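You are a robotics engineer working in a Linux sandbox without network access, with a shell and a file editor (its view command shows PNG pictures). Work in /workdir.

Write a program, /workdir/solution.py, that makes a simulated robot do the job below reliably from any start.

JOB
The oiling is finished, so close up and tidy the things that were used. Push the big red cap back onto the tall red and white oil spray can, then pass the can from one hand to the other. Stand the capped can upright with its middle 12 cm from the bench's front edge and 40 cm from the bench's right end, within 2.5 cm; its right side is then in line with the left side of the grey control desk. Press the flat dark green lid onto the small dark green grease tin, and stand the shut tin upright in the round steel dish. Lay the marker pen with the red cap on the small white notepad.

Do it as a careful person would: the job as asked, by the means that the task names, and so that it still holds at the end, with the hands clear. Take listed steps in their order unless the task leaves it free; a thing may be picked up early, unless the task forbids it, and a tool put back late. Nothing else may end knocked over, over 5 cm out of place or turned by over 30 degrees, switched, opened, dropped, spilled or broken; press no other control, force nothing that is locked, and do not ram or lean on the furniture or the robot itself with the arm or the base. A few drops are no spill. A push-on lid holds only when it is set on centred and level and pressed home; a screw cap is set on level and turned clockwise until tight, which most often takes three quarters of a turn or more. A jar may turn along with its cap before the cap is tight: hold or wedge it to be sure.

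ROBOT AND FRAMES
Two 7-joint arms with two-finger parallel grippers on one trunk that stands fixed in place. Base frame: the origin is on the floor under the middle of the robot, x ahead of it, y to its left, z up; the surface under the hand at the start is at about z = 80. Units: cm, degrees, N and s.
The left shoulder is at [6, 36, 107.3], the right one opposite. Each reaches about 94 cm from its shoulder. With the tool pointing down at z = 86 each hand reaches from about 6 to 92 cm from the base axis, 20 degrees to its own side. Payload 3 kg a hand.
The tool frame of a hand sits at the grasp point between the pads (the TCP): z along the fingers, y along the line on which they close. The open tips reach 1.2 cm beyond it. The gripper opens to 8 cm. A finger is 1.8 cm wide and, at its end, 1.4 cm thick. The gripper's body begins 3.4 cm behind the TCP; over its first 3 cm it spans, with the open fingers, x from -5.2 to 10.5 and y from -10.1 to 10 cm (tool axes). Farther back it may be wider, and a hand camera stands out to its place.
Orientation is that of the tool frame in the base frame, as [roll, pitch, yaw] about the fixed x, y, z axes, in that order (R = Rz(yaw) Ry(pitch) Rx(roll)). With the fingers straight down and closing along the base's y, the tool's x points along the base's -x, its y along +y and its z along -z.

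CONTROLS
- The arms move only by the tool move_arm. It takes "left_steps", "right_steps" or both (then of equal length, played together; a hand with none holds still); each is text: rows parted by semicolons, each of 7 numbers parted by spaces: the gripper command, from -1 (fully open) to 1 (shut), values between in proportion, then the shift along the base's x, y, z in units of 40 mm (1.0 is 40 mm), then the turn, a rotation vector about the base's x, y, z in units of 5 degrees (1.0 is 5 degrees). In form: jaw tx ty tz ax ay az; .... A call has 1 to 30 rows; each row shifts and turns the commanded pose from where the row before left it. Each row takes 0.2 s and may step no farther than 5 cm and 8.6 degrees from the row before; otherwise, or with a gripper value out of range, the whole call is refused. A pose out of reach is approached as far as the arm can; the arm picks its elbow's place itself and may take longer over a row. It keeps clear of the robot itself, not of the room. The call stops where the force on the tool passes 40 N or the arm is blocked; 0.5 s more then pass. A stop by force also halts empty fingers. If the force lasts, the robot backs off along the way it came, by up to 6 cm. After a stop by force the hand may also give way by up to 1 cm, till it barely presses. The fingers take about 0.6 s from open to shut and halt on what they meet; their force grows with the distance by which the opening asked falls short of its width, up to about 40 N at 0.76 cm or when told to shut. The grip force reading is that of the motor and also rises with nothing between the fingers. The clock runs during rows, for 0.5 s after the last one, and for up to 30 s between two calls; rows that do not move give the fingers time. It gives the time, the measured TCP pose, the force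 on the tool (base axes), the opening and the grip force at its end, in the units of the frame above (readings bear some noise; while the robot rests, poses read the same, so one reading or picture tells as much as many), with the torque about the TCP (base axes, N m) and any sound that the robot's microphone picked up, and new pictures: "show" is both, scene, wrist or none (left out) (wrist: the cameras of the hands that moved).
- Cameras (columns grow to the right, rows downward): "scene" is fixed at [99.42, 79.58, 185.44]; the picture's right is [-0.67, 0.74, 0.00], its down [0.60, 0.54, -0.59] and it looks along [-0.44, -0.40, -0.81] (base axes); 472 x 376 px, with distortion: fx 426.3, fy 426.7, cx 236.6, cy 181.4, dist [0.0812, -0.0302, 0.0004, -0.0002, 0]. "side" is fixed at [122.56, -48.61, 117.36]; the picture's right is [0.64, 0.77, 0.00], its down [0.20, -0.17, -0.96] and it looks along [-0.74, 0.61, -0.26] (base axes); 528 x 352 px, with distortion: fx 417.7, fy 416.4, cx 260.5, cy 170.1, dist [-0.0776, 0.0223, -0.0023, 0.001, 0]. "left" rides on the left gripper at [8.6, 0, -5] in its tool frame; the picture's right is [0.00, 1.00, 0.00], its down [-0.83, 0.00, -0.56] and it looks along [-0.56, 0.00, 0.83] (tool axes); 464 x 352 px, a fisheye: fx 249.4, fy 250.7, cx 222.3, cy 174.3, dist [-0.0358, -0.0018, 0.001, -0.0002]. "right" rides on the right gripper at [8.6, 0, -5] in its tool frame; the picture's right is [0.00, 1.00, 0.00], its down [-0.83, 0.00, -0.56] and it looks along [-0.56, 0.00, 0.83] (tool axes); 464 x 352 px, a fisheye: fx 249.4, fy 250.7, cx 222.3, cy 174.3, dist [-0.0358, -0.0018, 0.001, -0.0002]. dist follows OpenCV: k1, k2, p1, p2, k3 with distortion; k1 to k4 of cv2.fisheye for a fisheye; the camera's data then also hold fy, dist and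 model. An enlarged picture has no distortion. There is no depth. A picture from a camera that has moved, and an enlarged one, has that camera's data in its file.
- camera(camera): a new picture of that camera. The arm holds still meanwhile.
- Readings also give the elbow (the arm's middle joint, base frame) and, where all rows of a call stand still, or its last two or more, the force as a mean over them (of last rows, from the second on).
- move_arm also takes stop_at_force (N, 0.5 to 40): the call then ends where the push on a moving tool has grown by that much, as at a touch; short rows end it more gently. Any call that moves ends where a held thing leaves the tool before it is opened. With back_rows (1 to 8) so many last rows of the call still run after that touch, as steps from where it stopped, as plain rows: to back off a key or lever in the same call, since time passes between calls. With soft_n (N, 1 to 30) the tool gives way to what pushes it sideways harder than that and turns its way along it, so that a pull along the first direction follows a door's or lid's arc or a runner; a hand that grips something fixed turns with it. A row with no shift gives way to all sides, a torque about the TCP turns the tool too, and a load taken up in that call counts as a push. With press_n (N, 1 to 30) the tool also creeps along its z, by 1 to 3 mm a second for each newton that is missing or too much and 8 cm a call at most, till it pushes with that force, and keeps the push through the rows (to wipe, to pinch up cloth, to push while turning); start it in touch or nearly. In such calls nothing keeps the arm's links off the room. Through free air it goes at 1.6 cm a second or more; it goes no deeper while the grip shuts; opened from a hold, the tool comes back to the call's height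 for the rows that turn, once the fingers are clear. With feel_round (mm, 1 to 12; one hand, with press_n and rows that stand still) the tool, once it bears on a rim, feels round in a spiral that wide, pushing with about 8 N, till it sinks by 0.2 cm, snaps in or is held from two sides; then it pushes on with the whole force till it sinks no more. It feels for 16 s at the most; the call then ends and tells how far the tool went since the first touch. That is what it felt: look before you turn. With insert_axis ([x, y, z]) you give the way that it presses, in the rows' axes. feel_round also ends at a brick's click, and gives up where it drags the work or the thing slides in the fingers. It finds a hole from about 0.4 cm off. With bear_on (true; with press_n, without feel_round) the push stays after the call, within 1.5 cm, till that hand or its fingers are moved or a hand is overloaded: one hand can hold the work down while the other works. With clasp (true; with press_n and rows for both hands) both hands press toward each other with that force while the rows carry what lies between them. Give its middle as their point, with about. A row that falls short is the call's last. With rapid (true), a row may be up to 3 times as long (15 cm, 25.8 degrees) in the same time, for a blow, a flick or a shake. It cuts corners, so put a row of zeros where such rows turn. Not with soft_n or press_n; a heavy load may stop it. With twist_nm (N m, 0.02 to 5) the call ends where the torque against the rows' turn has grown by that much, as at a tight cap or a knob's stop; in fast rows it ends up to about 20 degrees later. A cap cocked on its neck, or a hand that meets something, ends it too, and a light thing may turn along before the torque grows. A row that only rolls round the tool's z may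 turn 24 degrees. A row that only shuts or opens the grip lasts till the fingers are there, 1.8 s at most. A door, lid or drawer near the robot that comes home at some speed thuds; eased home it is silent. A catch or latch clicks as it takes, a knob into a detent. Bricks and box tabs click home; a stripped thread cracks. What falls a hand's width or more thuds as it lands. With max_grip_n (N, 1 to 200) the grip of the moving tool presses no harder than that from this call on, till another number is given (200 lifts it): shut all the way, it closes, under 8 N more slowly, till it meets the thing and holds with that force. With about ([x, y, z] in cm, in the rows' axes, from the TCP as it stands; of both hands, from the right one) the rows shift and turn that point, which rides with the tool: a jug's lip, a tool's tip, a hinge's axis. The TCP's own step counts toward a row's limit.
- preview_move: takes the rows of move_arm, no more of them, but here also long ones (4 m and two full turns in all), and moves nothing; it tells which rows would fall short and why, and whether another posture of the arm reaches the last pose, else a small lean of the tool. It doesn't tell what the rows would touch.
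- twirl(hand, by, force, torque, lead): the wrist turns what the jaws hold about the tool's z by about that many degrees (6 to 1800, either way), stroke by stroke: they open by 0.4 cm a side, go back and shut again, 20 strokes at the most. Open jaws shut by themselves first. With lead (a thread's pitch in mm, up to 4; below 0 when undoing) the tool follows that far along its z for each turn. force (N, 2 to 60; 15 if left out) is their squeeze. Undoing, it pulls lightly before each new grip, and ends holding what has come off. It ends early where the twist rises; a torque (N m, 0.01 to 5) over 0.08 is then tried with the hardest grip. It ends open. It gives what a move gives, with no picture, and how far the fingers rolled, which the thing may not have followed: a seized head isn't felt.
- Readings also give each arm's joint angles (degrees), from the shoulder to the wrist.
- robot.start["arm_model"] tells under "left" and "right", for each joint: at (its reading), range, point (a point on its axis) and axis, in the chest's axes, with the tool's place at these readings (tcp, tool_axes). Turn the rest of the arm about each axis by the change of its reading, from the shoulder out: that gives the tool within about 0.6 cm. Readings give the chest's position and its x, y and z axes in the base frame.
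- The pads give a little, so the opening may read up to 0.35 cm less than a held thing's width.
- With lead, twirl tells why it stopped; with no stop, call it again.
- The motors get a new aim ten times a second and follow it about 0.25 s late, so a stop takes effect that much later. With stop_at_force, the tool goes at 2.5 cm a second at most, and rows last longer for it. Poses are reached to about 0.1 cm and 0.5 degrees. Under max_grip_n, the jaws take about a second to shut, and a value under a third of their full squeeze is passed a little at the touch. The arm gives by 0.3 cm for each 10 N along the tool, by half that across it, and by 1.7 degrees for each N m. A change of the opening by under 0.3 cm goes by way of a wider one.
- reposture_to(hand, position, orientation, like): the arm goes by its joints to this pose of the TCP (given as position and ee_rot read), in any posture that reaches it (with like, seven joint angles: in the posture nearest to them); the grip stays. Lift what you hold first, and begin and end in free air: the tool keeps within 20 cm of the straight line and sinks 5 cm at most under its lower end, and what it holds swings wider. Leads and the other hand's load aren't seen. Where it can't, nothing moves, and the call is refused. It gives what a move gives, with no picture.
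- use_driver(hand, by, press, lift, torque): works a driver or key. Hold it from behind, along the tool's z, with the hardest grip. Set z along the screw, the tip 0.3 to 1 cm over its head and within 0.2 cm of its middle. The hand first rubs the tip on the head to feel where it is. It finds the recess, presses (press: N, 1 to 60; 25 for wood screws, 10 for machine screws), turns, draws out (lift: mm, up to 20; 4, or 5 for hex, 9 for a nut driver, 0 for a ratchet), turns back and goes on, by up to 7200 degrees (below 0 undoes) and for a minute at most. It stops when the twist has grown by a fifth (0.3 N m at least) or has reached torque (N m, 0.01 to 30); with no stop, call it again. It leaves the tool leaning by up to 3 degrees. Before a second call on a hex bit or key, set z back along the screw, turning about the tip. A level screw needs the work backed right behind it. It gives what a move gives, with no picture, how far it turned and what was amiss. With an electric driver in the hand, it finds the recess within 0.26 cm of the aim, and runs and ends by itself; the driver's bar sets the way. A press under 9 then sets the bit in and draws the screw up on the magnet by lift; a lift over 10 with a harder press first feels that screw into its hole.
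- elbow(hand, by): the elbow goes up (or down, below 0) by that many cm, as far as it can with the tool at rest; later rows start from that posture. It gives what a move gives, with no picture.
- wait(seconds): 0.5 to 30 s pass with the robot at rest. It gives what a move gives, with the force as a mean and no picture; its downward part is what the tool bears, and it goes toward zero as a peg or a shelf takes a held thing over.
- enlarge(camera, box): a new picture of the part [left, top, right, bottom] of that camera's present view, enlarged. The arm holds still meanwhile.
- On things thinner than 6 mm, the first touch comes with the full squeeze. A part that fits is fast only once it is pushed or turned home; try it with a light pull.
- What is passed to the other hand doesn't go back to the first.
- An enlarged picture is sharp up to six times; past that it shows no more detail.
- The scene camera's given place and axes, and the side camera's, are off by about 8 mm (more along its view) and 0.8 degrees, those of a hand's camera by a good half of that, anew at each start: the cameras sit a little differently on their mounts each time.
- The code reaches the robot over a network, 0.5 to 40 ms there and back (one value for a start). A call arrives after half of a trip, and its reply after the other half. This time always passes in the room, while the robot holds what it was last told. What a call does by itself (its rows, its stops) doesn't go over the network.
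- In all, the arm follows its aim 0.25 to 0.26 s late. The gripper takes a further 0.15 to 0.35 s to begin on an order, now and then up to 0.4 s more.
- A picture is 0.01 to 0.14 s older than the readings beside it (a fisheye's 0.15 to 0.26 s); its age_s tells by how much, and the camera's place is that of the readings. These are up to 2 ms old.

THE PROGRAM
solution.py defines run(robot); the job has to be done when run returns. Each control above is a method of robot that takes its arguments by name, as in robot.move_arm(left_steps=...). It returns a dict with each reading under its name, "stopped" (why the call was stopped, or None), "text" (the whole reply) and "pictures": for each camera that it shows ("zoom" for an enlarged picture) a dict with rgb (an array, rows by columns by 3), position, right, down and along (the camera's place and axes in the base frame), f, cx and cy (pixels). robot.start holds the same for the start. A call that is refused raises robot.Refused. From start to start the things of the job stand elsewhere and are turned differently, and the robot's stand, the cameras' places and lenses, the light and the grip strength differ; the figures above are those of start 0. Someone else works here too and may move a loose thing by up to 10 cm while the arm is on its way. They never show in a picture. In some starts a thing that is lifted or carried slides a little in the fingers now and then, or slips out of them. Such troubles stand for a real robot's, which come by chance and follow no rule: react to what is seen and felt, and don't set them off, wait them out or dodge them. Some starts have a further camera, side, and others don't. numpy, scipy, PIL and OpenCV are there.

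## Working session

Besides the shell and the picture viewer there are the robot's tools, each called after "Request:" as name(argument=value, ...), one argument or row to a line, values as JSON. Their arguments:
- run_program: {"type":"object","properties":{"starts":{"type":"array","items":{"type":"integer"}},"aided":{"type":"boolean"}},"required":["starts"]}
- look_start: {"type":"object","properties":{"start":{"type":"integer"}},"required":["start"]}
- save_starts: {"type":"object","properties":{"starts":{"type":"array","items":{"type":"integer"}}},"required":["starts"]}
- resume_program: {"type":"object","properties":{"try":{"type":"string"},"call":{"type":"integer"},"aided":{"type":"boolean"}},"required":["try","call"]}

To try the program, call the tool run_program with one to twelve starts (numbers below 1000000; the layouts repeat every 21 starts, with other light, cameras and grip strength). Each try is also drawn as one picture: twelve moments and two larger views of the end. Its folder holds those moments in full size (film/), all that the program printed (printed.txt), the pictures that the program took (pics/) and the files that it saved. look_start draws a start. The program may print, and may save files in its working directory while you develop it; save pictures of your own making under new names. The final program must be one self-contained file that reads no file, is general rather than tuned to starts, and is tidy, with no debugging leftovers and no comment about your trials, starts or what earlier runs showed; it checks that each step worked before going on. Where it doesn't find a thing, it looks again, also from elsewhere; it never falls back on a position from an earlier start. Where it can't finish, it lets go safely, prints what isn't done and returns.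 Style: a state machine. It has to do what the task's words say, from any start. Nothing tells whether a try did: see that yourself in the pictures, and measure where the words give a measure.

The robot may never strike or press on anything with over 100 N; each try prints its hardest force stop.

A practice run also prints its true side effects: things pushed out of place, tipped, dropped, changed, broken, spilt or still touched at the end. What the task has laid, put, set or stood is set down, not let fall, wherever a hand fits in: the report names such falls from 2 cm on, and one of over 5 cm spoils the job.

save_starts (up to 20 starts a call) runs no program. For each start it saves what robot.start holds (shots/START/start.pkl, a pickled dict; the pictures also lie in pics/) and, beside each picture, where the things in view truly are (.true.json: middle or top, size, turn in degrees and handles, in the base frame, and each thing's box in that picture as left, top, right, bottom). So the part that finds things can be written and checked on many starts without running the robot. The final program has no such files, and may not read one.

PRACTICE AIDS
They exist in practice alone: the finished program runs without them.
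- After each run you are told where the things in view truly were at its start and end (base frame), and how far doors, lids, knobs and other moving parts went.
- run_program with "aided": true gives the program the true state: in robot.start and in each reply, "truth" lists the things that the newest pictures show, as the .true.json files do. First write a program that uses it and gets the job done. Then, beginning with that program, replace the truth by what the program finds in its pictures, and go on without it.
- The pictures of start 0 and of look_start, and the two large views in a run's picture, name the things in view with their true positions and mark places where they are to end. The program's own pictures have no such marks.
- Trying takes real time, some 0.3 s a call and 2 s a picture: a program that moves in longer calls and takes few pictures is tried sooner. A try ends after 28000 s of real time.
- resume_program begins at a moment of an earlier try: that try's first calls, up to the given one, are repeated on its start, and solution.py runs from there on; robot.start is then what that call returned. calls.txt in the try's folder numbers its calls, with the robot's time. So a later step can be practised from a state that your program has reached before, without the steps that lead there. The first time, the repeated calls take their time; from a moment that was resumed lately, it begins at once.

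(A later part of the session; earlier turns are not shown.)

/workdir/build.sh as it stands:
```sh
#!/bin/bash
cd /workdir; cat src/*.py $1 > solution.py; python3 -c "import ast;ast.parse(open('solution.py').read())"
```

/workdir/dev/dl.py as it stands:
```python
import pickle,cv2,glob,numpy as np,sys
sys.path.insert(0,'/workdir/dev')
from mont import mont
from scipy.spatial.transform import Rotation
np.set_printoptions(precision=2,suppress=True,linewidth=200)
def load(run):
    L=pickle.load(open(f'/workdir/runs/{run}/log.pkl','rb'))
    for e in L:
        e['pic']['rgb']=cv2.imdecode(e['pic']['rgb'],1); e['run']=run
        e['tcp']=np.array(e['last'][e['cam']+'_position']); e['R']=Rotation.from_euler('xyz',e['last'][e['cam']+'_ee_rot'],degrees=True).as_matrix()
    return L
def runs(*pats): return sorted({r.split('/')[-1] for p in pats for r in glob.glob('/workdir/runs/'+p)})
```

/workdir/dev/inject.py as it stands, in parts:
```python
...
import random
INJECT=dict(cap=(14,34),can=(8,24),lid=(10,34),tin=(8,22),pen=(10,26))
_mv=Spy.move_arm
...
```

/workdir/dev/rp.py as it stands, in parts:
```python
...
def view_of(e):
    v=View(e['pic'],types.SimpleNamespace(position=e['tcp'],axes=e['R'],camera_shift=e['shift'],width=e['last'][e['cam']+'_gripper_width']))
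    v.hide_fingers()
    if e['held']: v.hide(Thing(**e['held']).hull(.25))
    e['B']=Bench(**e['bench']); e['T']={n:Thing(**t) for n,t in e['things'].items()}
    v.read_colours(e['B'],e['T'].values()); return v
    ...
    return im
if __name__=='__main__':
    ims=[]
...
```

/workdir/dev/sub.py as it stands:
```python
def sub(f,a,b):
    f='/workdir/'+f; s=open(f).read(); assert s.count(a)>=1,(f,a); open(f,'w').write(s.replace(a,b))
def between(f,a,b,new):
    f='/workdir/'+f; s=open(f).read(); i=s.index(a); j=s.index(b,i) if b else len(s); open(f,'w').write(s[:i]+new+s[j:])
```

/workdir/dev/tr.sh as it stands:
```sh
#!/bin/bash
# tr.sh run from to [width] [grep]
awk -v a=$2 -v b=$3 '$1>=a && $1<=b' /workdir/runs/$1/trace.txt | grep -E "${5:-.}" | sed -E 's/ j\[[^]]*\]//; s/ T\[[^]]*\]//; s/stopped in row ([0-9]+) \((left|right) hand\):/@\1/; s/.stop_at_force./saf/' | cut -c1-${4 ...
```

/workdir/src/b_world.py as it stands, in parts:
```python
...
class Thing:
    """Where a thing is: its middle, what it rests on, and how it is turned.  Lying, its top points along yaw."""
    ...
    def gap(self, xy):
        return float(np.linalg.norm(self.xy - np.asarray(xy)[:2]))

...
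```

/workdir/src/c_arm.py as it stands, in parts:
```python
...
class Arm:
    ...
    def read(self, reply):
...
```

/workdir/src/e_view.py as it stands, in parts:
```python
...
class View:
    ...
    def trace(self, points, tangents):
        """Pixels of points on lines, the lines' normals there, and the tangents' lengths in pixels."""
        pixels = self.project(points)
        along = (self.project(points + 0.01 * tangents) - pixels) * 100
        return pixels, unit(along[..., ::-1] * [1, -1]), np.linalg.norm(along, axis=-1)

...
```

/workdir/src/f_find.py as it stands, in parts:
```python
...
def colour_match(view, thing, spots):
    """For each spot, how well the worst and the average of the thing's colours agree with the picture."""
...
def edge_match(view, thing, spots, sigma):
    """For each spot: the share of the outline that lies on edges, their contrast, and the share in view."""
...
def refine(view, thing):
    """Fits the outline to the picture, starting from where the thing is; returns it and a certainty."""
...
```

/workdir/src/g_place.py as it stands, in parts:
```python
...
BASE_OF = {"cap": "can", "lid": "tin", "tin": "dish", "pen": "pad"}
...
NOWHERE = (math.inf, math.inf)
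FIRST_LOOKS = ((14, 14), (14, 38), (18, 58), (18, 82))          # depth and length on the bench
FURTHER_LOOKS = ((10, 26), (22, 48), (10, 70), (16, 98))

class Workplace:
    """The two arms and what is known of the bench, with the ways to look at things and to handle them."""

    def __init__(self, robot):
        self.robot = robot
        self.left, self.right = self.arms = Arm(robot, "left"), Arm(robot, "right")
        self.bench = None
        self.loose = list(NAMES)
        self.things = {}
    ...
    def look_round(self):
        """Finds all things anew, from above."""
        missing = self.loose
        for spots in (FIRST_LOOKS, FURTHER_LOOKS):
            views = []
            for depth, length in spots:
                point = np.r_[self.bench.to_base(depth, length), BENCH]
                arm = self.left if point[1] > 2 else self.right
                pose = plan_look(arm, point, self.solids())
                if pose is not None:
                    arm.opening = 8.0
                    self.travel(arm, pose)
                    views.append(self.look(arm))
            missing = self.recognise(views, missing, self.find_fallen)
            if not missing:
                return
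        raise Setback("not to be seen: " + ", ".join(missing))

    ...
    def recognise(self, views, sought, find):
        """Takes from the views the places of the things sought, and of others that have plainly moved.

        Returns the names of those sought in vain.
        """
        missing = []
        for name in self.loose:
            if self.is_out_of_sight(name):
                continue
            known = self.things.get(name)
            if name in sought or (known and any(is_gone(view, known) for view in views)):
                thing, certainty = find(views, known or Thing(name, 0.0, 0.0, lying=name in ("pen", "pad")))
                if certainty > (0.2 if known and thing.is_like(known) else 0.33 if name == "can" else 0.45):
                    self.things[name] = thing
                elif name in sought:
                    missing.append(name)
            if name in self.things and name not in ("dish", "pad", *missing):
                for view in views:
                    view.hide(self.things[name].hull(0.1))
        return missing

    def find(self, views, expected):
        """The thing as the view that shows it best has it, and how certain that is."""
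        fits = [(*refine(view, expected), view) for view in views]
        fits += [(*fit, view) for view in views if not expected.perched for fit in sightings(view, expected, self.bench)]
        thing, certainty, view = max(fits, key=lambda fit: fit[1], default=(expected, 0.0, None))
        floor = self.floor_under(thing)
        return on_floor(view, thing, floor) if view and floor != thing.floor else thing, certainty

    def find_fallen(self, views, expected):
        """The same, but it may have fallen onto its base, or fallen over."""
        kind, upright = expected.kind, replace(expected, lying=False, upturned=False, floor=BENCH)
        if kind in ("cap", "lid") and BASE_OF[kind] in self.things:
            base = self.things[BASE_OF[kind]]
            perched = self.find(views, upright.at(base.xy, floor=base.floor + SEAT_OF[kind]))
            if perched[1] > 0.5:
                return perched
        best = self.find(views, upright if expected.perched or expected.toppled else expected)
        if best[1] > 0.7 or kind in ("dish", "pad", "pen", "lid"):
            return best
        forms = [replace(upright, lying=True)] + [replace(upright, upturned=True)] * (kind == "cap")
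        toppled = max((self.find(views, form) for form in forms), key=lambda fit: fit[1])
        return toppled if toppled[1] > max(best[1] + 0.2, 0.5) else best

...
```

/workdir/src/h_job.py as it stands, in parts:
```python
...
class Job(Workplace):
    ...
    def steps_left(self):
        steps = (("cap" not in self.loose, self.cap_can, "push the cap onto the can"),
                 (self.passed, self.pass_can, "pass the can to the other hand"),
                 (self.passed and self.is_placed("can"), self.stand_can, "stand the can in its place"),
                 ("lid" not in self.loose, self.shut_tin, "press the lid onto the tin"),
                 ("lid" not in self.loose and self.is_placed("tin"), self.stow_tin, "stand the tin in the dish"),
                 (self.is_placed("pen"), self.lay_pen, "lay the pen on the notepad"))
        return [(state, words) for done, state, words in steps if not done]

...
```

View /workdir/dev/a.png

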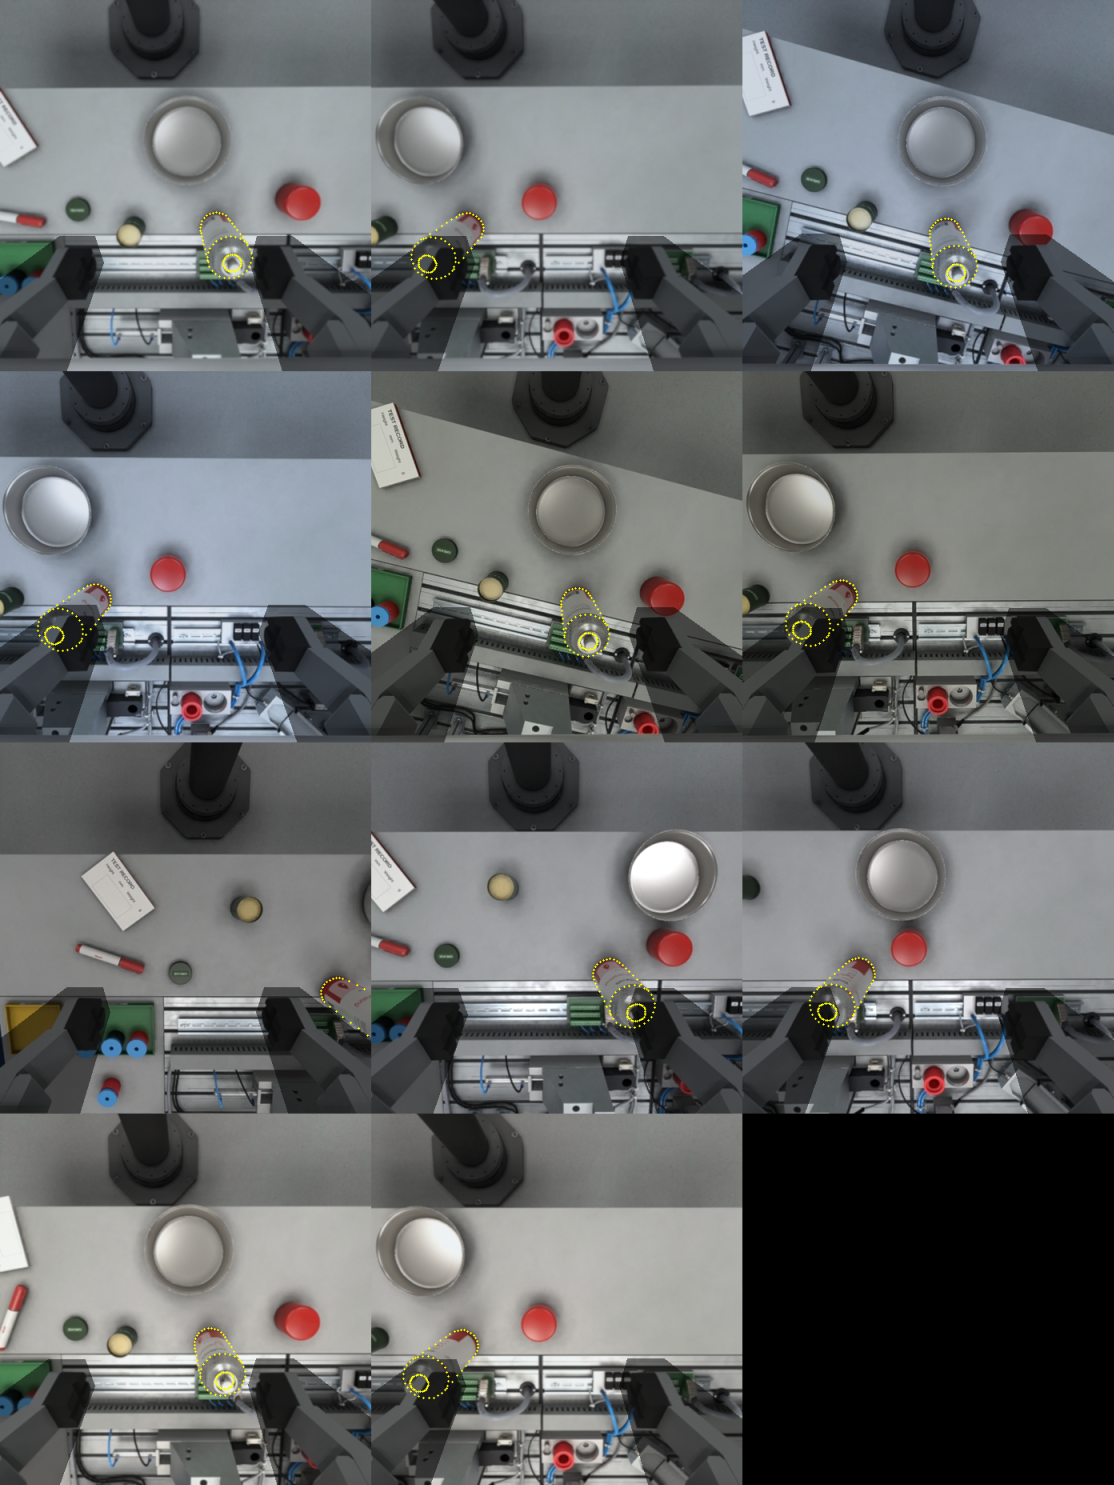

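```bash
cd /workdir && cat > /tmp/e8.py <<'EOF'
import sys; sys.path.insert(0,'/workdir/dev')
from sub import *
between('src/g_place.py','FIRST_LOOKS = ','class Workplace','''LOOK_ROUNDS = (((14, 14), (14, 38), (18, 58), (18, 82)),        # depth and length on the bench
               ((10, 26), (22, 48), (10, 70), (16, 98)),
               ((22, 6), (22, 28), (8, 48), (24, 68), (24, 90)))


''')
sub('src/g_place.py','for spots in (FIRST_LOOKS, FURTHER_LOOKS):','for spots in LOOK_ROUNDS:')
sub('src/g_place.py','''                thing, certainty = find(views, known or Thing(name, 0.0, 0.0, lying=name in ("pen", "pad")))
''','''                unplaced = Thing(name, 0.0, 0.0, lying=name in ("pen", "pad"))
                thing, certainty = find(views, known) if known else self.find(views, unplaced)
''')
sub('src/g_place.py','max(best[1] + 0.2, 0.5)','max(best[1] + 0.2, 0.62)')
open('/workdir/dev/inject.py','w').write(open('/workdir/dev/inject.py').read().replace("INJECT=dict(cap=(14,34),can=(8,24),lid=(10,34),tin=(8,22),pen=(10,26))","INJECT=dict(cap=(20,32))"))
EOF
python3 /tmp/e8.py; ./build.sh "dev/hook.py dev/inject.py"; grep -n "inject" runs/024*/printed.txt | cut -c1-150
```

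```text
runs/024_start0/printed.txt:1:   inject lid call 39 at [63.79, -13.34, 85.76] h 4.4
runs/024_start0/printed.txt:4:   inject cap call 94 at [66.1, 22.8, 104.0] h 21.9
runs/024_start1/printed.txt:1:   inject cap call 57 at [75.31, 25.45, 102.44] h 20.3
runs/024_start10/printed.txt:1:   inject cap call 56 at [70.06, 31.55, 103.88] h 21.8
runs/024_start11/printed.txt:1:   inject tin call 42 at [77.41, 3.58, 86.75] h 4.1
runs/024_start11/printed.txt:4:   inject lid call 78 at [58.81, 21.64, 87.66] h 6.4
runs/024_start11/printed.txt:7:   inject cap call 113 at [76.76, 22.73, 103.08] h 21.0
runs/024_start4/printed.txt:1:   inject lid call 38 at [65.07, 0.55, 85.71] h 4.2
runs/024_start4/printed.txt:4:   inject cap call 93 at [64.97, 28.4, 94.91] h 12.8
runs/024_start4/printed.txt:7:   inject can call 163 at [65.85, 2.26, 101.24] h 6.0
runs/024_start5/printed.txt:1:   inject lid call 39 at [69.68, 10.58, 83.7] h 2.3
runs/024_start5/printed.txt:4:   inject cap call 70 at [71.63, 28.22, 103.93] h 21.9
runs/024_start5/printed.txt:7:   inject can call 135 at [71.86, 9.09, 104.47] h 9.3
runs/024_start6/printed.txt:1:   inject lid call 41 at [55.63, -22.75, 82.71] h 1.3
runs/024_start6/printed.txt:4:   inject cap call 71 at [62.14, 32.21, 94.96] h 12.8
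runs/024_start6/printed.txt:7:   inject can call 138 at [57.93, 14.53, 102.63] h 7.4
runs/024_start6/printed.txt:14:   inject tin call 265 at [53.35, 24.49, 91.84] h 7.1
runs/024_start6/printed.txt:17:   inject pen call 314 at [64.31, -16.96, 85.53] h 4.0
runs/024_start9/printed.txt:1:   inject lid call 42 at [65.49, 5.98, 82.67] h 1.3
runs/024_start9/printed.txt:4:   inject cap call 97 at [71.32, 30.72, 98.5] h 16.4
runs/024_start9/printed.txt:7:   inject can call 166 at [71.42, 16.41, 99.48] h 4.3
runs/024_start9/printed.txt:11:   inject tin call 275 at [57.96, 18.24, 91.99] h 7.1
runs/024_start9/printed.txt:14:   inject pen call 325 at [63.55, -20.2, 85.42] h 3.8
```

Request:
run_program(
  starts=[1,10,11,4],
  aided=true,
)

```text
start 1: the program ran to its end; ended at 446 s after 241 calls; force stops 0; side effects: none; picture: runs/025_start1/film.png
truly, at the start (base frame, cm): penetrating oil can middle [76.2, 18.0, 88.1], turned -90.0 degrees; front of the bench top [68.2, 30.0, 80.0], turned -90.0 degrees; grease tin middle [74.0, -4.4, 82.5], turned 156.0 degrees; parts dish top [63.3, 11.2, 81.4], turned -98.0 degrees; marker pen middle [78.0, -26.0, 80.9], turned -90.0 degrees; pad of test records middle [61.7, -21.4, 80.4], turned 86.0 degrees; grease tin lid middle [77.0, -12.0, 80.5], turned -90.0 degrees; steel parts dish middle [63.3, 11.2, 82.1], turned -98.0 degrees; lid middle [75.0, 30.0, 82.3], turned -90.0 degrees; tray of finished cylinders middle [89.2, -25.5, 80.6], turned -90.0 degrees; end cap middle [91.5, -25.6, 82.9], turned -50.0 degrees
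truly, at the end (base frame, cm): penetrating oil can middle [66.4, -10.0, 88.1], turned -150.0 degrees; front of the bench top [68.2, 30.0, 80.0], turned -90.0 degrees; grease tin middle [63.3, 11.1, 83.9], turned -22.0 degrees; parts dish top [63.3, 11.2, 81.4], turned -98.0 degrees; marker pen middle [61.5, -21.3, 81.7], turned -109.0 degrees; pad of test records middle [61.7, -21.4, 80.4], turned 86.0 degrees
truly, parts that move: upper coils slides from 0 (shut) to 8 (open) mm: 0 at the start, 0 to 0 on the way, 0 at the end; spring feeder slide slides from 0 (shut) to 66 (open) mm: 0 at the start, 0 to 0 on the way, 0 at the end
shut_tin: the tin is not seen where it was
   at call 127
The job is done.

start 10: the program ran to its end; ended at 335 s after 197 calls; force stops 0; side effects: none; picture: runs/025_start10/film.png
truly, at the start (base frame, cm): penetrating oil can middle [69.6, 29.5, 88.1], turned 10.0 degrees; front of the bench top [63.2, 40.0, 80.0], turned -90.0 degrees; grease tin middle [71.9, 4.4, 82.5], turned -101.0 degrees; parts dish top [61.2, 17.0, 81.4], turned -90.0 degrees; marker pen middle [72.7, -13.0, 80.9], turned -59.0 degrees; pad of test records middle [58.6, -16.5, 80.4], turned 46.0 degrees; grease tin lid middle [72.0, -2.0, 80.5], turned -90.0 degrees; end cap middle [86.5, -15.6, 82.9], turned -50.0 degrees; lid middle [70.0, 40.0, 82.3], turned -90.0 degrees; end cap middle [86.7, -10.7, 82.9], turned -90.0 degrees; end cap middle [86.7, -20.7, 82.9], turned -10.0 degrees; steel parts dish middle [61.2, 17.0, 82.1], turned -90.0 degrees; tray of finished cylinders middle [84.2, -15.5, 80.6], turned -90.0 degrees; finished cylinder middle [86.5, -15.6, 81.5], turned -50.0 degrees; finished cylinder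 middle [86.7, -10.7, 81.5], turned -90.0 degrees; finished cylinder middle [86.7, -20.7, 81.5], turned -10.0 degrees
truly, at the end (base frame, cm): penetrating oil can middle [60.8, 0.2, 88.1], turned -50.0 degrees; front of the bench top [63.2, 40.0, 80.0], turned -90.0 degrees; grease tin middle [61.0, 16.7, 83.9], turned -130.0 degrees; parts dish top [61.2, 17.0, 81.4], turned -90.0 degrees; marker pen middle [58.5, -16.4, 81.7], turned -133.0 degrees; pad of test records middle [58.6, -16.5, 80.4], turned 46.0 degrees; grease tin lid middle [61.0, 16.7, 86.2], turned -104.0 degrees; steel parts dish middle [61.2, 17.0, 82.1], turned -90.0 degrees
truly, parts that move: spring feeder slide slides from 0 (shut) to 66 (open) mm: 0 at the start, 0 to 0 on the way, 0 at the end; upper coils slides from 0 (shut) to 8 (open) mm: 0 at the start, 0 to 0 on the way, 0 at the end
The job is done.

start 11: the program ran to its end; ended at 534 s after 295 calls; force stops 0; side effects: none; picture: runs/025_start11/film.png
truly, at the start (base frame, cm): penetrating oil can middle [76.2, 23.0, 88.1], turned -90.0 degrees; front of the bench top [68.2, 35.0, 80.0], turned -90.0 degrees; grease tin middle [81.7, 1.8, 82.5], turned -152.0 degrees; parts dish top [66.2, 12.0, 81.4], turned -90.0 degrees; marker pen middle [74.3, -20.3, 80.9], turned 97.0 degrees; pad of test records middle [59.9, -21.5, 80.4], turned -138.0 degrees; grease tin lid middle [77.0, -7.0, 80.5], turned -90.0 degrees; lid middle [75.0, 35.0, 82.3], turned -90.0 degrees; steel parts dish middle [66.2, 12.0, 82.1], turned -90.0 degrees
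truly, at the end (base frame, cm): penetrating oil can middle [65.6, -5.0, 88.1], turned -122.0 degrees; front of the bench top [68.2, 35.0, 80.0], turned -90.0 degrees; grease tin middle [66.0, 12.2, 83.9], turned -152.0 degrees; parts dish top [66.2, 12.0, 81.4], turned -90.0 degrees; marker pen middle [59.9, -21.6, 81.7], turned 42.0 degrees; pad of test records middle [59.9, -21.5, 80.4], turned -138.0 degrees
truly, parts that move: upper coils slides from 0 (shut) to 8 (open) mm: 0 at the start, 0 to 0 on the way, 0 at the end; spring feeder slide slides from 0 (shut) to 66 (open) mm: 0 at the start, 0 to 0 on the way, 0 at the end
pass_can: the can slipped out of the left hand
   at call 122
   off 226 pen [-6.3  6.1] [80.3, -26.3, 80.9] 0
lay_pen: the pen is not seen where it was
   at call 226
The job is done.

start 4: the program ran to its end; ended at 348 s after 201 calls; force stops 0; side effects: none; picture: runs/025_start4/film.png
truly, at the start (base frame, cm): penetrating oil can middle [66.2, 18.0, 88.1], turned -90.0 degrees; front of the bench top [58.2, 30.0, 80.0], turned -90.0 degrees; grease tin middle [69.1, -5.2, 82.5], turned -87.0 degrees; parts dish top [51.1, 3.0, 81.4], turned -92.0 degrees; marker pen middle [68.0, -26.0, 80.9], turned -90.0 degrees; pad of test records middle [58.4, -22.6, 80.4], turned 161.0 degrees; lid middle [65.0, 30.0, 82.3], turned -90.0 degrees; steel parts dish middle [51.1, 3.0, 82.1], turned -92.0 degrees; grease tin lid middle [67.0, -12.0, 80.5], turned -90.0 degrees; spring feeder slide middle [92.0, 17.5, 82.6], slid to 0.0 (shut 0.0, open 6.6)
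truly, at the end (base frame, cm): penetrating oil can middle [56.3, -9.6, 88.1], turned -150.0 degrees; front of the bench top [58.2, 30.0, 80.0], turned -90.0 degrees; grease tin middle [50.7, 3.1, 83.9], turned -117.0 degrees; parts dish top [51.1, 3.0, 81.4], turned -92.0 degrees; marker pen middle [58.4, -22.9, 81.7], turned -34.0 degrees; pad of test records middle [58.4, -22.6, 80.4], turned 161.0 degrees; lid middle [56.3, -9.6, 95.3], turned -135.0 degrees
truly, parts that move: spring feeder slide slides from 0 (shut) to 66 (open) mm: 0 at the start, 0 to 0 on the way, 0 at the end; upper coils slides from 0 (shut) to 8 (open) mm: 0 at the start, 0 to 0 on the way, 0 at the end
The job is done.
```

```bash
cd /workdir && for s in 1 10 11 4; do echo == $s; grep route runs/025_start$s/trace.txt | cut -c1-260; done; dev/tr.sh 025_start1 112 130 200
```

```text
== 1
37   route lid 1.0s (77 -12 h0.0) (77 -12 h0.0) (77 -12 h1.3) (75 -16 h1.3) (75 -16 h2.3) (74 -19 h2.3) (74 -19 h1.3) (73 -20 h1.3) (73 -20 h1.3) (71 -28 h1.3) (71 -28 h1.3) (71 -36 h1.3) (71 -36 h1.3)
56   route cap 1.1s (75 30 h0.0) (75 30 h0.0) (75 30 h12.7) (75 28 h12.7) (75 28 h14.2) (75 27 h14.2) (75 27 h17.2) (75 26 h17.2) (75 26 h21.7) (76 18 h21.7) (76 18 h21.0)
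94   route can 0.9s (76 18 h0.0) (76 18 h0.0) (76 18 h4.2) (79 7 h4.2) (79 7 h4.2) (68 -0 h4.2) (68 -0 h4.2) (66 -10 h4.2) (66 -10 h4.2)
121   route lid 1.0s (71 -36 h0.0) (71 -36 h0.0) (71 -36 h1.3) (73 -32 h1.3) (73 -32 h3.3) (74 -31 h3.3) (74 -31 h4.3) (76 -26 h4.3) (76 -26 h4.3) (77 -22 h4.3) (77 -22 h14.3) (77 -21 h14.3) (77 -21 h15.8) (77 -16 h15.8) (77 -16 h15.8) (75 -7 h15.8) (75 -7 h14
130   route lid 1.0s (74 -5 h9.1) (74 -5 h9.1) (74 -5 h14.3) (75 -7 h14.3) (75 -7 h15.8) (77 -16 h15.8) (77 -16 h15.8) (77 -21 h15.8) (77 -21 h14.3) (77 -22 h14.3) (77 -22 h4.3) (76 -26 h4.3) (76 -26 h4.3) (74 -31 h4.3) (74 -31 h3.3) (73 -32 h3.3) (73 -32 h1.3
161   route lid 1.0s (71 -36 h0.0) (71 -36 h0.0) (71 -36 h1.3) (73 -32 h1.3) (73 -32 h3.3) (74 -31 h3.3) (74 -31 h4.3) (76 -26 h4.3) (76 -26 h4.3) (77 -22 h4.3) (77 -22 h14.3) (77 -21 h14.3) (77 -21 h15.8) (77 -16 h15.8) (77 -16 h15.8) (75 -7 h15.8) (75 -7 h14
200   route tin 1.2s (73 -4 h0.0) (73 -4 h0.0) (73 -4 h2.3) (73 -3 h2.3) (73 -3 h10.8) (74 -1 h10.8) (74 -1 h12.3) (74 3 h12.3) (74 3 h12.3) (72 5 h12.3) (72 5 h7.3) (70 8 h7.3) (70 8 h7.3) (65 10 h7.3) (65 10 h7.1) (64 11 h7.1) (64 11 h7.1)
220   route pen 1.0s (78 -26 h0.0) (78 -26 h0.0) (78 -26 h2.1) (72 -28 h2.1) (72 -28 h2.1) (69 -28 h2.1) (69 -28 h3.1) (67 -27 h3.1) (67 -27 h4.1) (66 -27 h4.1) (66 -27 h4.1) (62 -21 h4.1) (62 -21 h3.5)
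== 10
38   route lid 1.0s (72 -2 h0.0) (72 -2 h0.0) (72 -2 h1.2) (72 -3 h1.2) (72 -3 h3.2) (72 -4 h3.2) (72 -4 h4.2) (71 -9 h4.2) (71 -9 h4.2) (69 -14 h4.2) (69 -14 h3.2) (68 -16 h3.2) (68 -16 h3.2) (68 -19 h3.2) (68 -19 h2.2) (69 -20 h2.2) (69 -20 h1.2) (69 -23 h1.
55   route cap 1.1s (70 40 h0.0) (70 40 h0.0) (70 40 h4.2) (70 40 h4.2) (70 40 h12.8) (68 37 h12.8) (68 37 h21.8) (68 37 h21.8) (68 37 h21.8) (70 33 h21.8) (70 33 h21.8) (70 29 h21.8) (70 29 h21.1)
93   route can 1.3s (70 29 h0.0) (70 29 h0.0) (70 29 h4.1) (74 17 h4.1) (74 17 h4.1) (73 11 h4.1) (73 11 h10.1) (71 7 h10.1) (71 7 h10.1) (65 3 h10.1) (65 3 h4.1) (61 -0 h4.1) (61 -0 h4.1)
121   route lid 0.9s (69 -23 h0.0) (69 -23 h0.0) (69 -23 h1.3) (69 -18 h1.3) (69 -18 h2.3) (70 -16 h2.3) (70 -16 h3.3) (70 -15 h3.3) (70 -15 h4.3) (70 -13 h4.3) (70 -13 h14.3) (70 -12 h14.3) (70 -12 h15.8) (71 3 h15.8) (71 3 h7.3) (72 4 h7.3) (72 4 h6.9)
157   route tin 0.9s (72 4 h0.0) (72 4 h0.0) (72 4 h10.8) (72 5 h10.8) (72 5 h12.3) (65 13 h12.3) (65 13 h10.8) (64 13 h10.8) (64 13 h7.3) (63 15 h7.3) (63 15 h7.2) (61 17 h7.2) (61 17 h7.2)
176   route pen 1.2s (73 -13 h0.0) (73 -13 h0.0) (73 -13 h2.2) (69 -16 h2.2) (69 -16 h3.2) (68 -16 h3.2) (68 -16 h4.2) (64 -17 h4.2) (64 -17 h4.2) (59 -17 h4.2) (59 -17 h3.6)
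== 11
42   route tin 1.2s (82 2 h0.0) (82 2 h0.0) (82 2 h7.1) (75 4 h7.1) (75 4 h9.1) (70 6 h9.1) (70 6 h9.1) (65 14 h9.1) (65 14 h9.1) (66 18 h9.1) (66 18 h10.1) (66 20 h10.1) (66 20 h11.1) (67 23 h11.1) (67 23 h10.1) (67 24 h10.1) (67 24 h4.1) (67 26 h4.1) (67 26 
62   route lid 1.2s (77 -7 h0.0) (77 -7 h0.0) (77 -7 h1.2) (76 -6 h1.2) (76 -6 h2.2) (73 -1 h2.2) (73 -1 h3.2) (72 0 h3.2) (72 0 h6.2) (59 22 h6.2) (59 22 h2.2) (58 23 h2.2) (58 23 h1.2)
83   route cap 1.1s (75 35 h0.0) (75 35 h0.0) (75 35 h4.3) (75 34 h4.3) (75 34 h12.8) (76 31 h12.8) (76 31 h17.3) (76 30 h17.3) (76 30 h21.8) (77 23 h21.8) (77 23 h21.1)
121   route can 1.1s (77 23 h0.0) (77 23 h0.0) (77 23 h4.2) (78 11 h4.2) (78 11 h4.2) (77 1 h4.2) (77 1 h4.2) (66 -5 h4.2) (66 -5 h4.2)
151   route can 1.2s (76 23 h0.0) (76 23 h0.0) (76 23 h4.2) (80 11 h4.2) (80 11 h4.2) (75 2 h4.2) (75 2 h4.2) (66 -5 h4.2) (66 -5 h4.2)
181   route lid 1.1s (59 23 h0.0) (59 23 h0.0) (59 23 h2.3) (59 23 h2.3) (59 23 h3.3) (61 23 h3.3) (61 23 h5.3) (61 24 h5.3) (61 24 h6.3) (62 24 h6.3) (62 24 h7.3) (67 26 h7.3) (67 26 h6.9)
213   route tin 1.0s (68 26 h0.0) (68 26 h0.0) (68 26 h2.3) (67 23 h2.3) (67 23 h7.3) (66 14 h7.3) (66 14 h7.1) (66 12 h7.1) (66 12 h7.1)
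256   route pen 1.0s (80 -23 h0.0) (80 -23 h0.0) (80 -23 h2.0) (80 -23 h2.0) (80 -23 h3.0) (79 -23 h3.0) (79 -23 h4.0) (79 -24 h4.0) (79 -24 h3.0) (78 -24 h3.0) (78 -24 h2.0) (78 -24 h2.0) (78 -24 h2.0) (78 -22 h2.0) (78 -22 h2.0) (77 -22 h2.0) (77 -22 h2.0)
273   route pen 0.9s (76 -25 h0.0) (76 -25 h0.0) (76 -25 h2.1) (71 -24 h2.1) (71 -24 h2.1) (67 -24 h2.1) (67 -24 h3.1) (66 -25 h3.1) (66 -25 h4.1) (65 -25 h4.1) (65 -25 h4.1) (60 -22 h4.1) (60 -22 h3.5)
== 4
37   route lid 1.0s (67 -12 h0.0) (67 -12 h0.0) (67 -12 h1.2) (62 -16 h1.2) (62 -16 h3.2) (60 -17 h3.2) (60 -17 h3.2) (56 -24 h3.2) (56 -24 h3.2) (55 -29 h3.2) (55 -29 h2.2) (55 -31 h2.2) (55 -31 h1.2) (55 -33 h1.2) (55 -33 h1.2)
55   route cap 1.1s (65 30 h0.0) (65 30 h0.0) (65 30 h4.2) (58 25 h4.2) (58 25 h4.2) (58 23 h4.2) (58 23 h11.2) (58 22 h11.2) (58 22 h12.7) (58 21 h12.7) (58 21 h12.7) (59 20 h12.7) (59 20 h21.7) (67 17 h21.7) (67 17 h21.0)
93   route can 0.9s (66 18 h0.0) (66 18 h0.0) (66 18 h4.2) (65 8 h4.2) (65 8 h4.2) (63 -2 h4.2) (63 -2 h4.2) (56 -10 h4.2) (56 -10 h4.2)
120   route lid 1.1s (55 -33 h0.0) (55 -33 h0.0) (55 -33 h1.3) (56 -32 h1.3) (56 -32 h2.3) (57 -31 h2.3) (57 -31 h3.3) (63 -25 h3.3) (63 -25 h3.3) (64 -24 h3.3) (64 -24 h4.3) (67 -19 h4.3) (67 -19 h15.8) (68 -16 h15.8) (68 -16 h15.8) (69 -8 h15.8) (69 -8 h14.3
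158   route tin 0.9s (69 -5 h0.0) (69 -5 h0.0) (69 -5 h12.3) (65 1 h12.3) (65 1 h12.3) (59 4 h12.3) (59 4 h7.3) (53 3 h7.3) (53 3 h7.1) (51 3 h7.1) (51 3 h7.1)
179   route pen 1.2s (68 -26 h0.0) (68 -26 h0.0) (68 -26 h3.1) (68 -26 h3.1) (68 -26 h4.1) (64 -27 h4.1) (64 -27 h4.1) (61 -26 h4.1) (61 -26 h4.1) (59 -23 h4.1) (59 -23 h3.5) (59 -23 h3.5) (59 -23 h3.5)
112 t214.6 shut_tin/pick/travel/descend/feel r n28 {saf: 5.0} -> [71.17, -36.04, 87.12] [179.9, 0.0, -149.9] w6.93 F[-0.5, -0.6, 0.7]  
113 t215.3 shut_tin/pick/look_again r n1  -> [71.18, -36.05, 87.13] [179.9, 0.0, -149.9] w6.93 F[-0.09, 0.39, -0.11]  
114 pic right shut_tin/pick/look_again
114   seen lid [0.09 0.01] missing []
115 t216.2 shut_tin/pick/descend/move r n1  -> [71.12, -36.16, 87.04] [179.9, 0.0, -149.9] w6.93 F[0.5, -0.1, -0.1]  
116 t218.1 shut_tin/pick/descend/feel r n7 {saf: 5.0} -> [71.14, -36.06, 83.51] [179.9, 0.0, -149.9] w6.93 F[0.3, -0.6, 0.5]  
117 t218.8 shut_tin/pick/look_again r n1  -> [71.14, -36.05, 83.5] [179.9, 0.0, -149.9] w6.93 F[-0.11, 0.37, 0.09]  
118 pic right shut_tin/pick/look_again
118   seen lid [ 0.04 -0.01] missing []
119 t219.7 shut_tin/pick/settle r n1  -> [71.22, -36.2, 83.63] [179.9, 0.0, -149.9] w6.93 F[0.0, 0.7, 0.3]  
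120 t221.6 shut_tin/pick/feel r n7 {saf: 5.0} -> [71.19, -36.26, 81.45] [179.9, 0.0, -149.9] w6.93 F[0.0, 0.3, 0.6]  
121 t223.4 shut_tin/pick/close/set_opening r n1  -> [71.18, -36.28, 81.44] [-179.9, 0.1, -149.9] w4.59 F[0.16, -0.06, -0.12]  
121   route lid 1.0s (71 -36 h0.0) (71 -36 h0.0) (71 -36 h1.3) (73 -32 h1.3) (73 -32 h3.3) (74 -31 h3.3) (74 -31 h4.3) (76 -26 h4.3) (76 -26 h4.3) (77 -22 h4.3) (77 -22 h14.3) (77 -21 h14.3) (77 -21 h
122 t231.1 shut_tin/bring/travel/move r n30  -> [76.67, -20.73, 97.09] [179.8, 0.3, -127.1] w4.59 F[-0.2, -0.1, -0.4]  
123 t234.7 shut_tin/bring/travel/move r n15  -> [74.35, -4.62, 95.56] [179.8, 0.2, -104.8] w4.59 F[-0.8, -1.2, -0.8]  
124 t235.4 shut_tin/bring/travel/descend/move r n1  -> [74.25, -4.53, 95.45] [179.9, 0.3, -104.8] w4.59 F[0.2, -0.5, -0.1]  
125 t239.0 shut_tin/bring/travel/descend/feel r n15 {saf: 5.0} -> [74.28, -4.48, 88.38] [179.8, 0.3, -104.8] w4.59 F[0.8, -0.2, -0.5]  
126 t239.8 shut_tin/bring/look_again r n1  -> [74.28, -4.48, 88.36] [179.8, 0.3, -104.8] w4.59 F[-0.13, -0.17, -0.37]  
127 pic right shut_tin/bring/look_again held err [ 0.02 -0.02 -0.02] tilt 0 true off [-0.3  0.1]
127   seen tin [ 0.33 -0.18] missing ['tin']
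128 t240.7 draw_back/draw_back/halt l n1  -> [42.11, 46.25, 110.2] [-179.9, 0.4, 179.9] w7.99 F[-0.09, 0.0, -0.42]  
129 t241.4 draw_back/draw_back/halt r n1  -> [74.28, -4.48, 88.37] [179.8, 0.3, -104.8] w4.59 F[-0.27, 0.54, -0.1]  
130 t242.3 put_back/move r n2  -> [74.24, -4.56, 90.51] [-179.7, 0.2, -104.8] w4.59 F[-0.5, 1.1, -0.5]  
130   route lid 1.0s (74 -5 h9.1) (74 -5 h9.1) (74 -5 h14.3) (75 -7 h14.3) (75 -7 h15.8) (77 -16 h15.8) (77 -16 h15.8) (77 -21 h15.8) (77 -21 h14.3) (77 -22 h14.3) (77 -22 h4.3) (76 -26 h4.3) (76 -26 
```

```bash
cd /workdir && python3 dev/rp.py 025_start1:127:tin 025_start1:167:tin 025_start11:226:pen; dev/tr.sh 025_start1 160 172 200 "pic|seen"; dev/tr.sh 025_start11 220 280 160 "pic|seen"
```

```text
025_start1:127:tin [(array([73.95, -4.46]), 0, 0.19)] known [74.33 -4.58] colour [0.24] edge [0.47 0.11 0.66] [74.0, -4.4, 82.5]
025_start1:167:tin [(array([73.98, -4.43]), 0, 0.22)] known [74.35 -4.58] colour [0.24] edge [0.42 0.1  0.66] [74.0, -4.4, 82.5]
025_start11:226:pen [(array([ 81.19, -17.8 ]), 258, 0.25), (array([ 80.14, -26.33]), 97, 0.23), (array([ 80.24, -26.27]), 100, 0.24)] known [ 74.03 -20.16] colour [0.08] edge [-0.04  0.01  1.  ] [80.3, -26.3, 80.9]
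160 t303.0 shut_tin/pick/feel r n7 {saf: 5.0} -> [71.06, -36.19, 81.41] [-179.9, 0.1, -150.0] w6.90 F[0.1, 0.4, 0.1]  
161 t304.6 shut_tin/pick/close/set_opening r n1  -> [71.05, -36.18, 81.39] [-179.9, 0.1, -150.0] w4.61 F[0.15, -0.13, 0.24]  
167 pic right shut_tin/bring/look_again held err [ 0.   -0.08  0.09] tilt 0 true off [-0.4  0.3]
167   seen tin [-0.02 -0.03] missing []
170 pic right shut_tin/seat_lid held err [-0.05 -0.11  0.05] tilt 0 true off [0.  0.3]
221 t393.7 lay_pen/pick/travel/park/move l n15  -> [41.95, 46.09, 110.21] [179.9, 0.0, -180.0] w8.00 F[0.0, 0.3, -0.4]  
222 t397.1 lay_pen/pick/travel/move r n14  -> [73.7, -20.15, 100.92] [-179.8, -8.0, 98.0] w4.00 F[-0.3, 0.2, 0.0]  
223 t397.8 lay_pen/pick/travel/descend/move r n1  -> [73.67, -20.07, 100.89] [-179.9, -8.1, 98.2] w4.00 F[0.6, 0.1, 0.6]  
224 t403.7 lay_pen/pick/travel/descend/feel r n27 {saf: 5.0} -> [73.63, -20.16, 87.41] [-180.0, -8.1, 98.2] w4.00 F[0.3, -0.5, -0.4]  
225 t404.4 lay_pen/pick/look_again r n1  -> [73.64, -20.15, 87.37] [-180.0, -8.1, 98.2] w4.00 F[0.09, -0.08, -0.12]  
226 pic right lay_pen/pick/look_again
226   seen pen [-6.27  6.14] missing ['pen']
233 pic right survey/look_round
236 pic right survey/look_round
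240 pic left survey/look_round
243 pic left survey/look_round
243   seen dish [ 0.11 -0.02], pad [-0.11 -0.11], can [-0.12 -0.01], tin [-0.36 -0.15], pen [-0.21  0.12] missing []
244 t442.4 make_room/pick/travel/park/move l n10  -> [42.01, 45.91, 109.74] [180.0, -0.1, 179.9] w8.00 F[-0.8, 0.1, -0.4]  
245 t447.4 make_room/pick/travel/move r n17  -> [79.39, -22.89, 101.19] [179.8, 0.3, -81.8] w2.79 F[-0.1, -0.2, 0.5]  
246 t448.1 make_room/pick/travel/descend/move r n1  -> [79.41, -22.9, 101.31] [179.8, 0.3, -81.8] w2.79 F[0.6, 0.7, 0.5]  
247 t454.2 make_room/pick/travel/descend/feel r n28 {saf: 5.0} -> [79.53, -22.78, 87.44] [179.8, 0.3, -81.8] w2.79 F[0.3, -0.2, 0.9]  
248 t454.9 make_room/pick/look_again r n1  -> [79.54, -22.76, 87.47] [179.8, 0.3, -81.8] w2.79 F[-0.23, -0.23, -0.33]  
249 pic right make_room/pick/look_again
249   seen pen [-0.06 -0.17] missing []
250 t456.2 make_room/pick/descend/move r n1  -> [79.74, -23.2, 87.47] [179.8, 0.3, -82.3] w2.79 F[-0.1, -0.8, 0.2]  
251 t458.1 make_room/pick/descend/feel r n7 {saf: 5.0} -> [79.7, -23.16, 84.04] [179.8, 0.3, -82.3] w2.79 F[0.6, -0.9, -0.9]  
252 t458.8 make_room/pick/look_again r n1  -> [79.7, -23.15, 84.07] [179.8, 0.3, -82.3] w2.79 F[-0.09, 0.15, -0.02]  
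253 pic right make_room/pick/look_again
253   seen pen [-0.06 -0.25] missing []
254 t461.3 make_room/pick/feel r n8 {saf: 5.0} -> [79.66, -23.11, 81.68] [179.8, 0.3, -82.3] w2.79 F[0.1, -0.2, 0.0]  
255 t462.0 make_room/pick/settle r n1  -> [79.83, -23.12, 81.63] [-179.8, -0.1, -82.3] w2.79 F[0.1, 0.3, -0.9]  
256 t463.1 make_room/pick/close/set_opening r n1  -> [79.83, -23.12, 81.63] [-179.8, -0.1, -82.3] w1.96 F[0.31, -0.04, 0.1]  
261 t477.2 lay_pen/pick/travel/move r n6  -> [76.87, -25.22, 101.23] [-179.8, 0.1, -89.7] w4.04 F[0.0, -0.6, 0.3]  
262 t477.9 lay_pen/pick/travel/descend/move r n1  -> [76.84, -25.14, 101.32] [-179.8, 0.0, -89.7] w4.04 F[-0.4, -0.5, 0.1]  
263 t484.0 lay_pen/pick/travel/descend/feel r n28 {saf: 5.0} -> [76.58, -25.13, 87.48] [-179.8, 0.0, -89.7] w4.04 F[0.7, -0.7, -1.0]  
264 t484.7 lay_pen/pick/look_again r n1  -> [76.59, -25.12, 87.51] [-179.8, 0.0, -89.7] w4.04 F[0.04, 0.26, -0.14]  
265 pic right lay_pen/pick/look_again
265   seen pen [-0.11 -0.37] missing []
266 t486.0 lay_pen/pick/descend/move r n1  -> [76.52, -25.28, 87.51] [-179.8, 0.0, -89.7] w4.04 F[-0.8, -0.1, 0.2]  
267 t488.1 lay_pen/pick/descend/feel r n8 {saf: 5.0} -> [76.55, -25.22, 84.05] [-179.8, 0.0, -89.7] w4.04 F[0.0, 0.7, 0.6]  
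268 t488.8 lay_pen/pick/look_again r n1  -> [76.58, -25.18, 84.07] [-179.8, 0.0, -89.7] w4.04 F[-0.07, -0.06, -0.25]  
269 pic right lay_pen/pick/look_again
269   seen pen [-0.14 -0.04] missing []
270 t489.9 lay_pen/pick/settle r n1  -> [76.48, -25.05, 84.04] [-179.8, 0.0, -89.2] w4.04 F[1.0, 0.1, 0.5]  
271 t492.0 lay_pen/pick/feel r n8 {saf: 5.0} -> [76.5, -25.1, 81.53] [-179.8, 0.0, -89.2] w4.04 F[-0.8, 0.2, 0.0]  
272 t492.7 lay_pen/pick/settle r n1  -> [76.42, -25.06, 81.54] [-179.8, 0.0, -89.2] w4.04 F[-0.2, 0.8, -0.2]  
273 t493.8 lay_pen/pick/close/set_opening r n1  -> [76.42, -25.06, 81.54] [-179.8, 0.0, -89.2] w1.58 F[0.2, -0.12, 0.17]  
276 pic right lay_pen/bring/look_again held err [ 0.1  -0.12 -0.04] tilt 1
276   seen pad [-0.11 -0.08] missing []
```

View /workdir/dev/a.png

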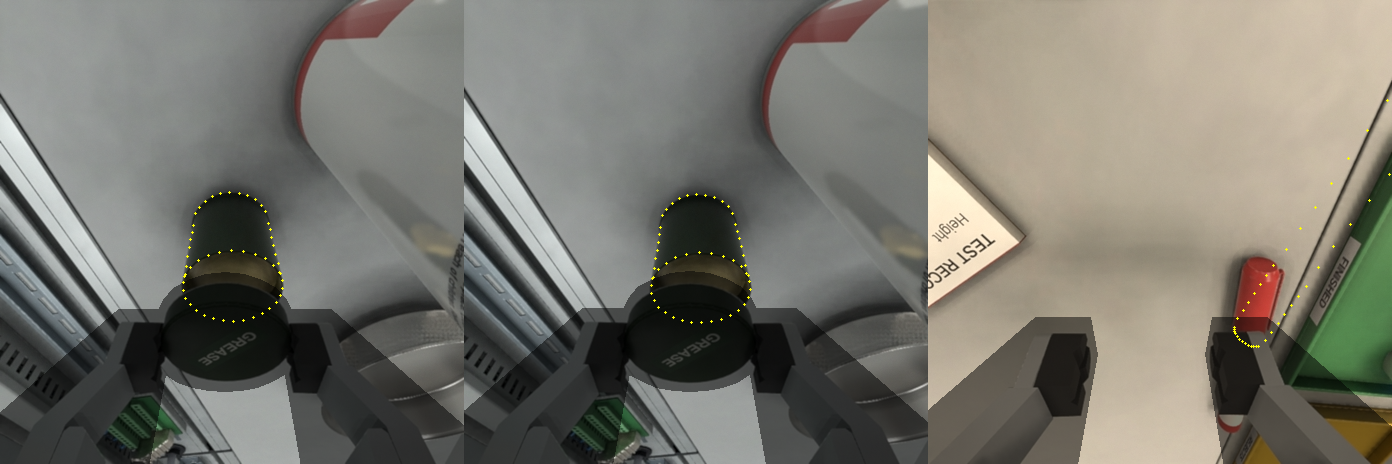

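```bash
cd /workdir && cat > dev/evclose.py <<'EOF'
import sys,re; sys.path.insert(0,'/workdir/dev')
from rp import *
from multiprocessing import Pool
def one(run):
    names={int(m[0]):m[1] for m in re.findall(r'^(\d+)   seen (\w+) ',open(f'/workdir/runs/{run}/trace.txt').read(),re.M)}
    out=[]
    for e in load(run):
        if not e['tag'].endswith('look_again'): continue
        st=e['tag'].split('/')[0]; name={'cap_can':'cap','pass_can':'can','stand_can':'can','shut_tin':'lid','stow_tin':'tin','lay_pen':'pen'}.get(st)
        if 'pick' not in e['tag']: name=BASE_OF[name]
        if not name: name=names.get(e['n'])
        if name not in e['truth'] or name not in e['things']: continue
        v=view_of(e); th=e['T'][name]; t=e['truth'][name]
        if th.gap(t['centre'])>1.5: continue
        r,c=refine(v,th); sp=np.array([[r.x,r.y,r.yaw]]); sup,_,seen=edge_match(v,r,sp,.8)
        out.append((th.kind+('/pick' if 'pick' in e['tag'] else '/bring'),c,sup[0],colour_match(v,r,sp)[0],seen[0],r.gap(t['centre']),'%s:%d'%(run,e['n'])))
    return out
if __name__=='__main__':
    R=sum(Pool(2).map(one,runs(*sys.argv[1:])),[])
    for k in sorted({r[0] for r in R}):
        Q=sorted([r for r in R if r[0]==k],key=lambda r:r[1])
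        print(k,len(Q),'median %.2f'%Q[len(Q)//2][1],'maxerr %.2f'%max(q[5] for q in Q))
        for q in Q[:4]: print('     c %.2f sup %.2f col %.2f seen %.2f err %.2f %s'%q[1:])
EOF
OMP_NUM_THREADS=1 OPENBLAS_NUM_THREADS=1 python3 dev/evclose.py '021*' '022*' '023*' '025*'
```

```text
can/bring 34 median 0.53 maxerr 0.34
     c 0.33 sup 0.46 col 0.75 seen 0.78 err 0.12 023_start70:65
     c 0.38 sup 0.80 col 0.65 seen 0.62 err 0.02 023_start68:56
     c 0.40 sup 0.47 col 0.88 seen 0.79 err 0.05 021_start44:92
     c 0.43 sup 0.56 col 0.77 seen 1.00 err 0.12 023_start64:76
cap/pick 74 median 0.90 maxerr 0.19
     c 0.81 sup 0.84 col 0.96 seen 1.00 err 0.05 021_start45:49
     c 0.82 sup 0.90 col 0.91 seen 1.00 err 0.17 022_start52:54
     c 0.83 sup 0.92 col 0.90 seen 1.00 err 0.07 025_start1:52
     c 0.83 sup 0.87 col 0.96 seen 1.00 err 0.10 022_start58:135
capped can/pick 72 median 0.72 maxerr 0.29
     c 0.48 sup 0.78 col 0.61 seen 1.00 err 0.21 022_start60:117
     c 0.59 sup 0.82 col 0.72 seen 1.00 err 0.14 022_start52:86
     c 0.59 sup 0.88 col 0.67 seen 1.00 err 0.19 025_start10:86
     c 0.60 sup 0.81 col 0.73 seen 1.00 err 0.20 022_start57:88
dish/bring 34 median 0.78 maxerr 0.56
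     c 0.72 sup 0.72 col 1.00 seen 0.82 err 0.22 023_start71:159
     c 0.73 sup 0.73 col 1.00 seen 0.82 err 0.40 021_start45:151
     c 0.73 sup 0.73 col 1.00 seen 0.82 err 0.22 022_start60:185
     c 0.73 sup 0.73 col 1.00 seen 0.82 err 0.36 023_start73:161
lid/pick 142 median 0.93 maxerr 0.37
     c 0.66 sup 0.97 col 0.68 seen 1.00 err 0.06 022_start56:129
     c 0.72 sup 0.96 col 0.75 seen 1.00 err 0.06 021_start49:119
     c 0.74 sup 0.97 col 0.77 seen 1.00 err 0.09 025_start1:114
     c 0.77 sup 0.97 col 0.80 seen 1.00 err 0.06 022_start56:133
pad/bring 34 median 0.75 maxerr 0.42
     c 0.54 sup 1.00 col 0.98 seen 0.49 err 0.04 022_start54:191
     c 0.57 sup 0.99 col 0.97 seen 0.51 err 0.07 023_start73:180
     c 0.57 sup 0.99 col 0.98 seen 0.51 err 0.09 023_start68:175
     c 0.61 sup 0.99 col 0.93 seen 0.57 err 0.06 023_start71:179
pen/pick 76 median 0.82 maxerr 0.97
     c 0.47 sup 0.81 col 0.58 seen 1.00 err 0.88 022_start52:196
     c 0.48 sup 0.81 col 0.59 seen 1.00 err 0.97 023_start73:171
     c 0.71 sup 0.90 col 0.78 seen 1.00 err 0.13 023_start65:191
     c 0.71 sup 0.88 col 0.80 seen 1.00 err 0.11 021_start44:238
shut tin/pick 68 median 0.83 maxerr 0.19
     c 0.70 sup 0.74 col 0.96 seen 1.00 err 0.04 022_start59:143
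     c 0.70 sup 0.74 col 0.95 seen 1.00 err 0.04 021_start28:149
     c 0.71 sup 0.74 col 0.96 seen 1.00 err 0.06 021_start49:152
     c 0.72 sup 0.76 col 0.95 seen 1.00 err 0.11 021_start7:177
tin/bring 36 median 0.40 maxerr 0.35
     c 0.19 sup 0.95 col 0.24 seen 0.68 err 0.08 025_start1:127
     c 0.22 sup 0.94 col 0.29 seen 0.65 err 0.04 025_start1:167
     c 0.24 sup 0.92 col 0.33 seen 0.65 err 0.17 022_start60:156
     c 0.26 sup 0.94 col 0.38 seen 0.61 err 0.18 025_start11:184
tin/pick 12 median 0.82 maxerr 0.19
     c 0.57 sup 0.84 col 0.68 seen 1.00 err 0.09 022_start53:34
     c 0.60 sup 0.83 col 0.72 seen 1.00 err 0.06 023_start74:34
     c 0.65 sup 0.90 col 0.72 seen 1.00 err 0.17 025_start11:40
     c 0.75 sup 0.86 col 0.88 seen 1.00 err 0.09 023_start74:30
```

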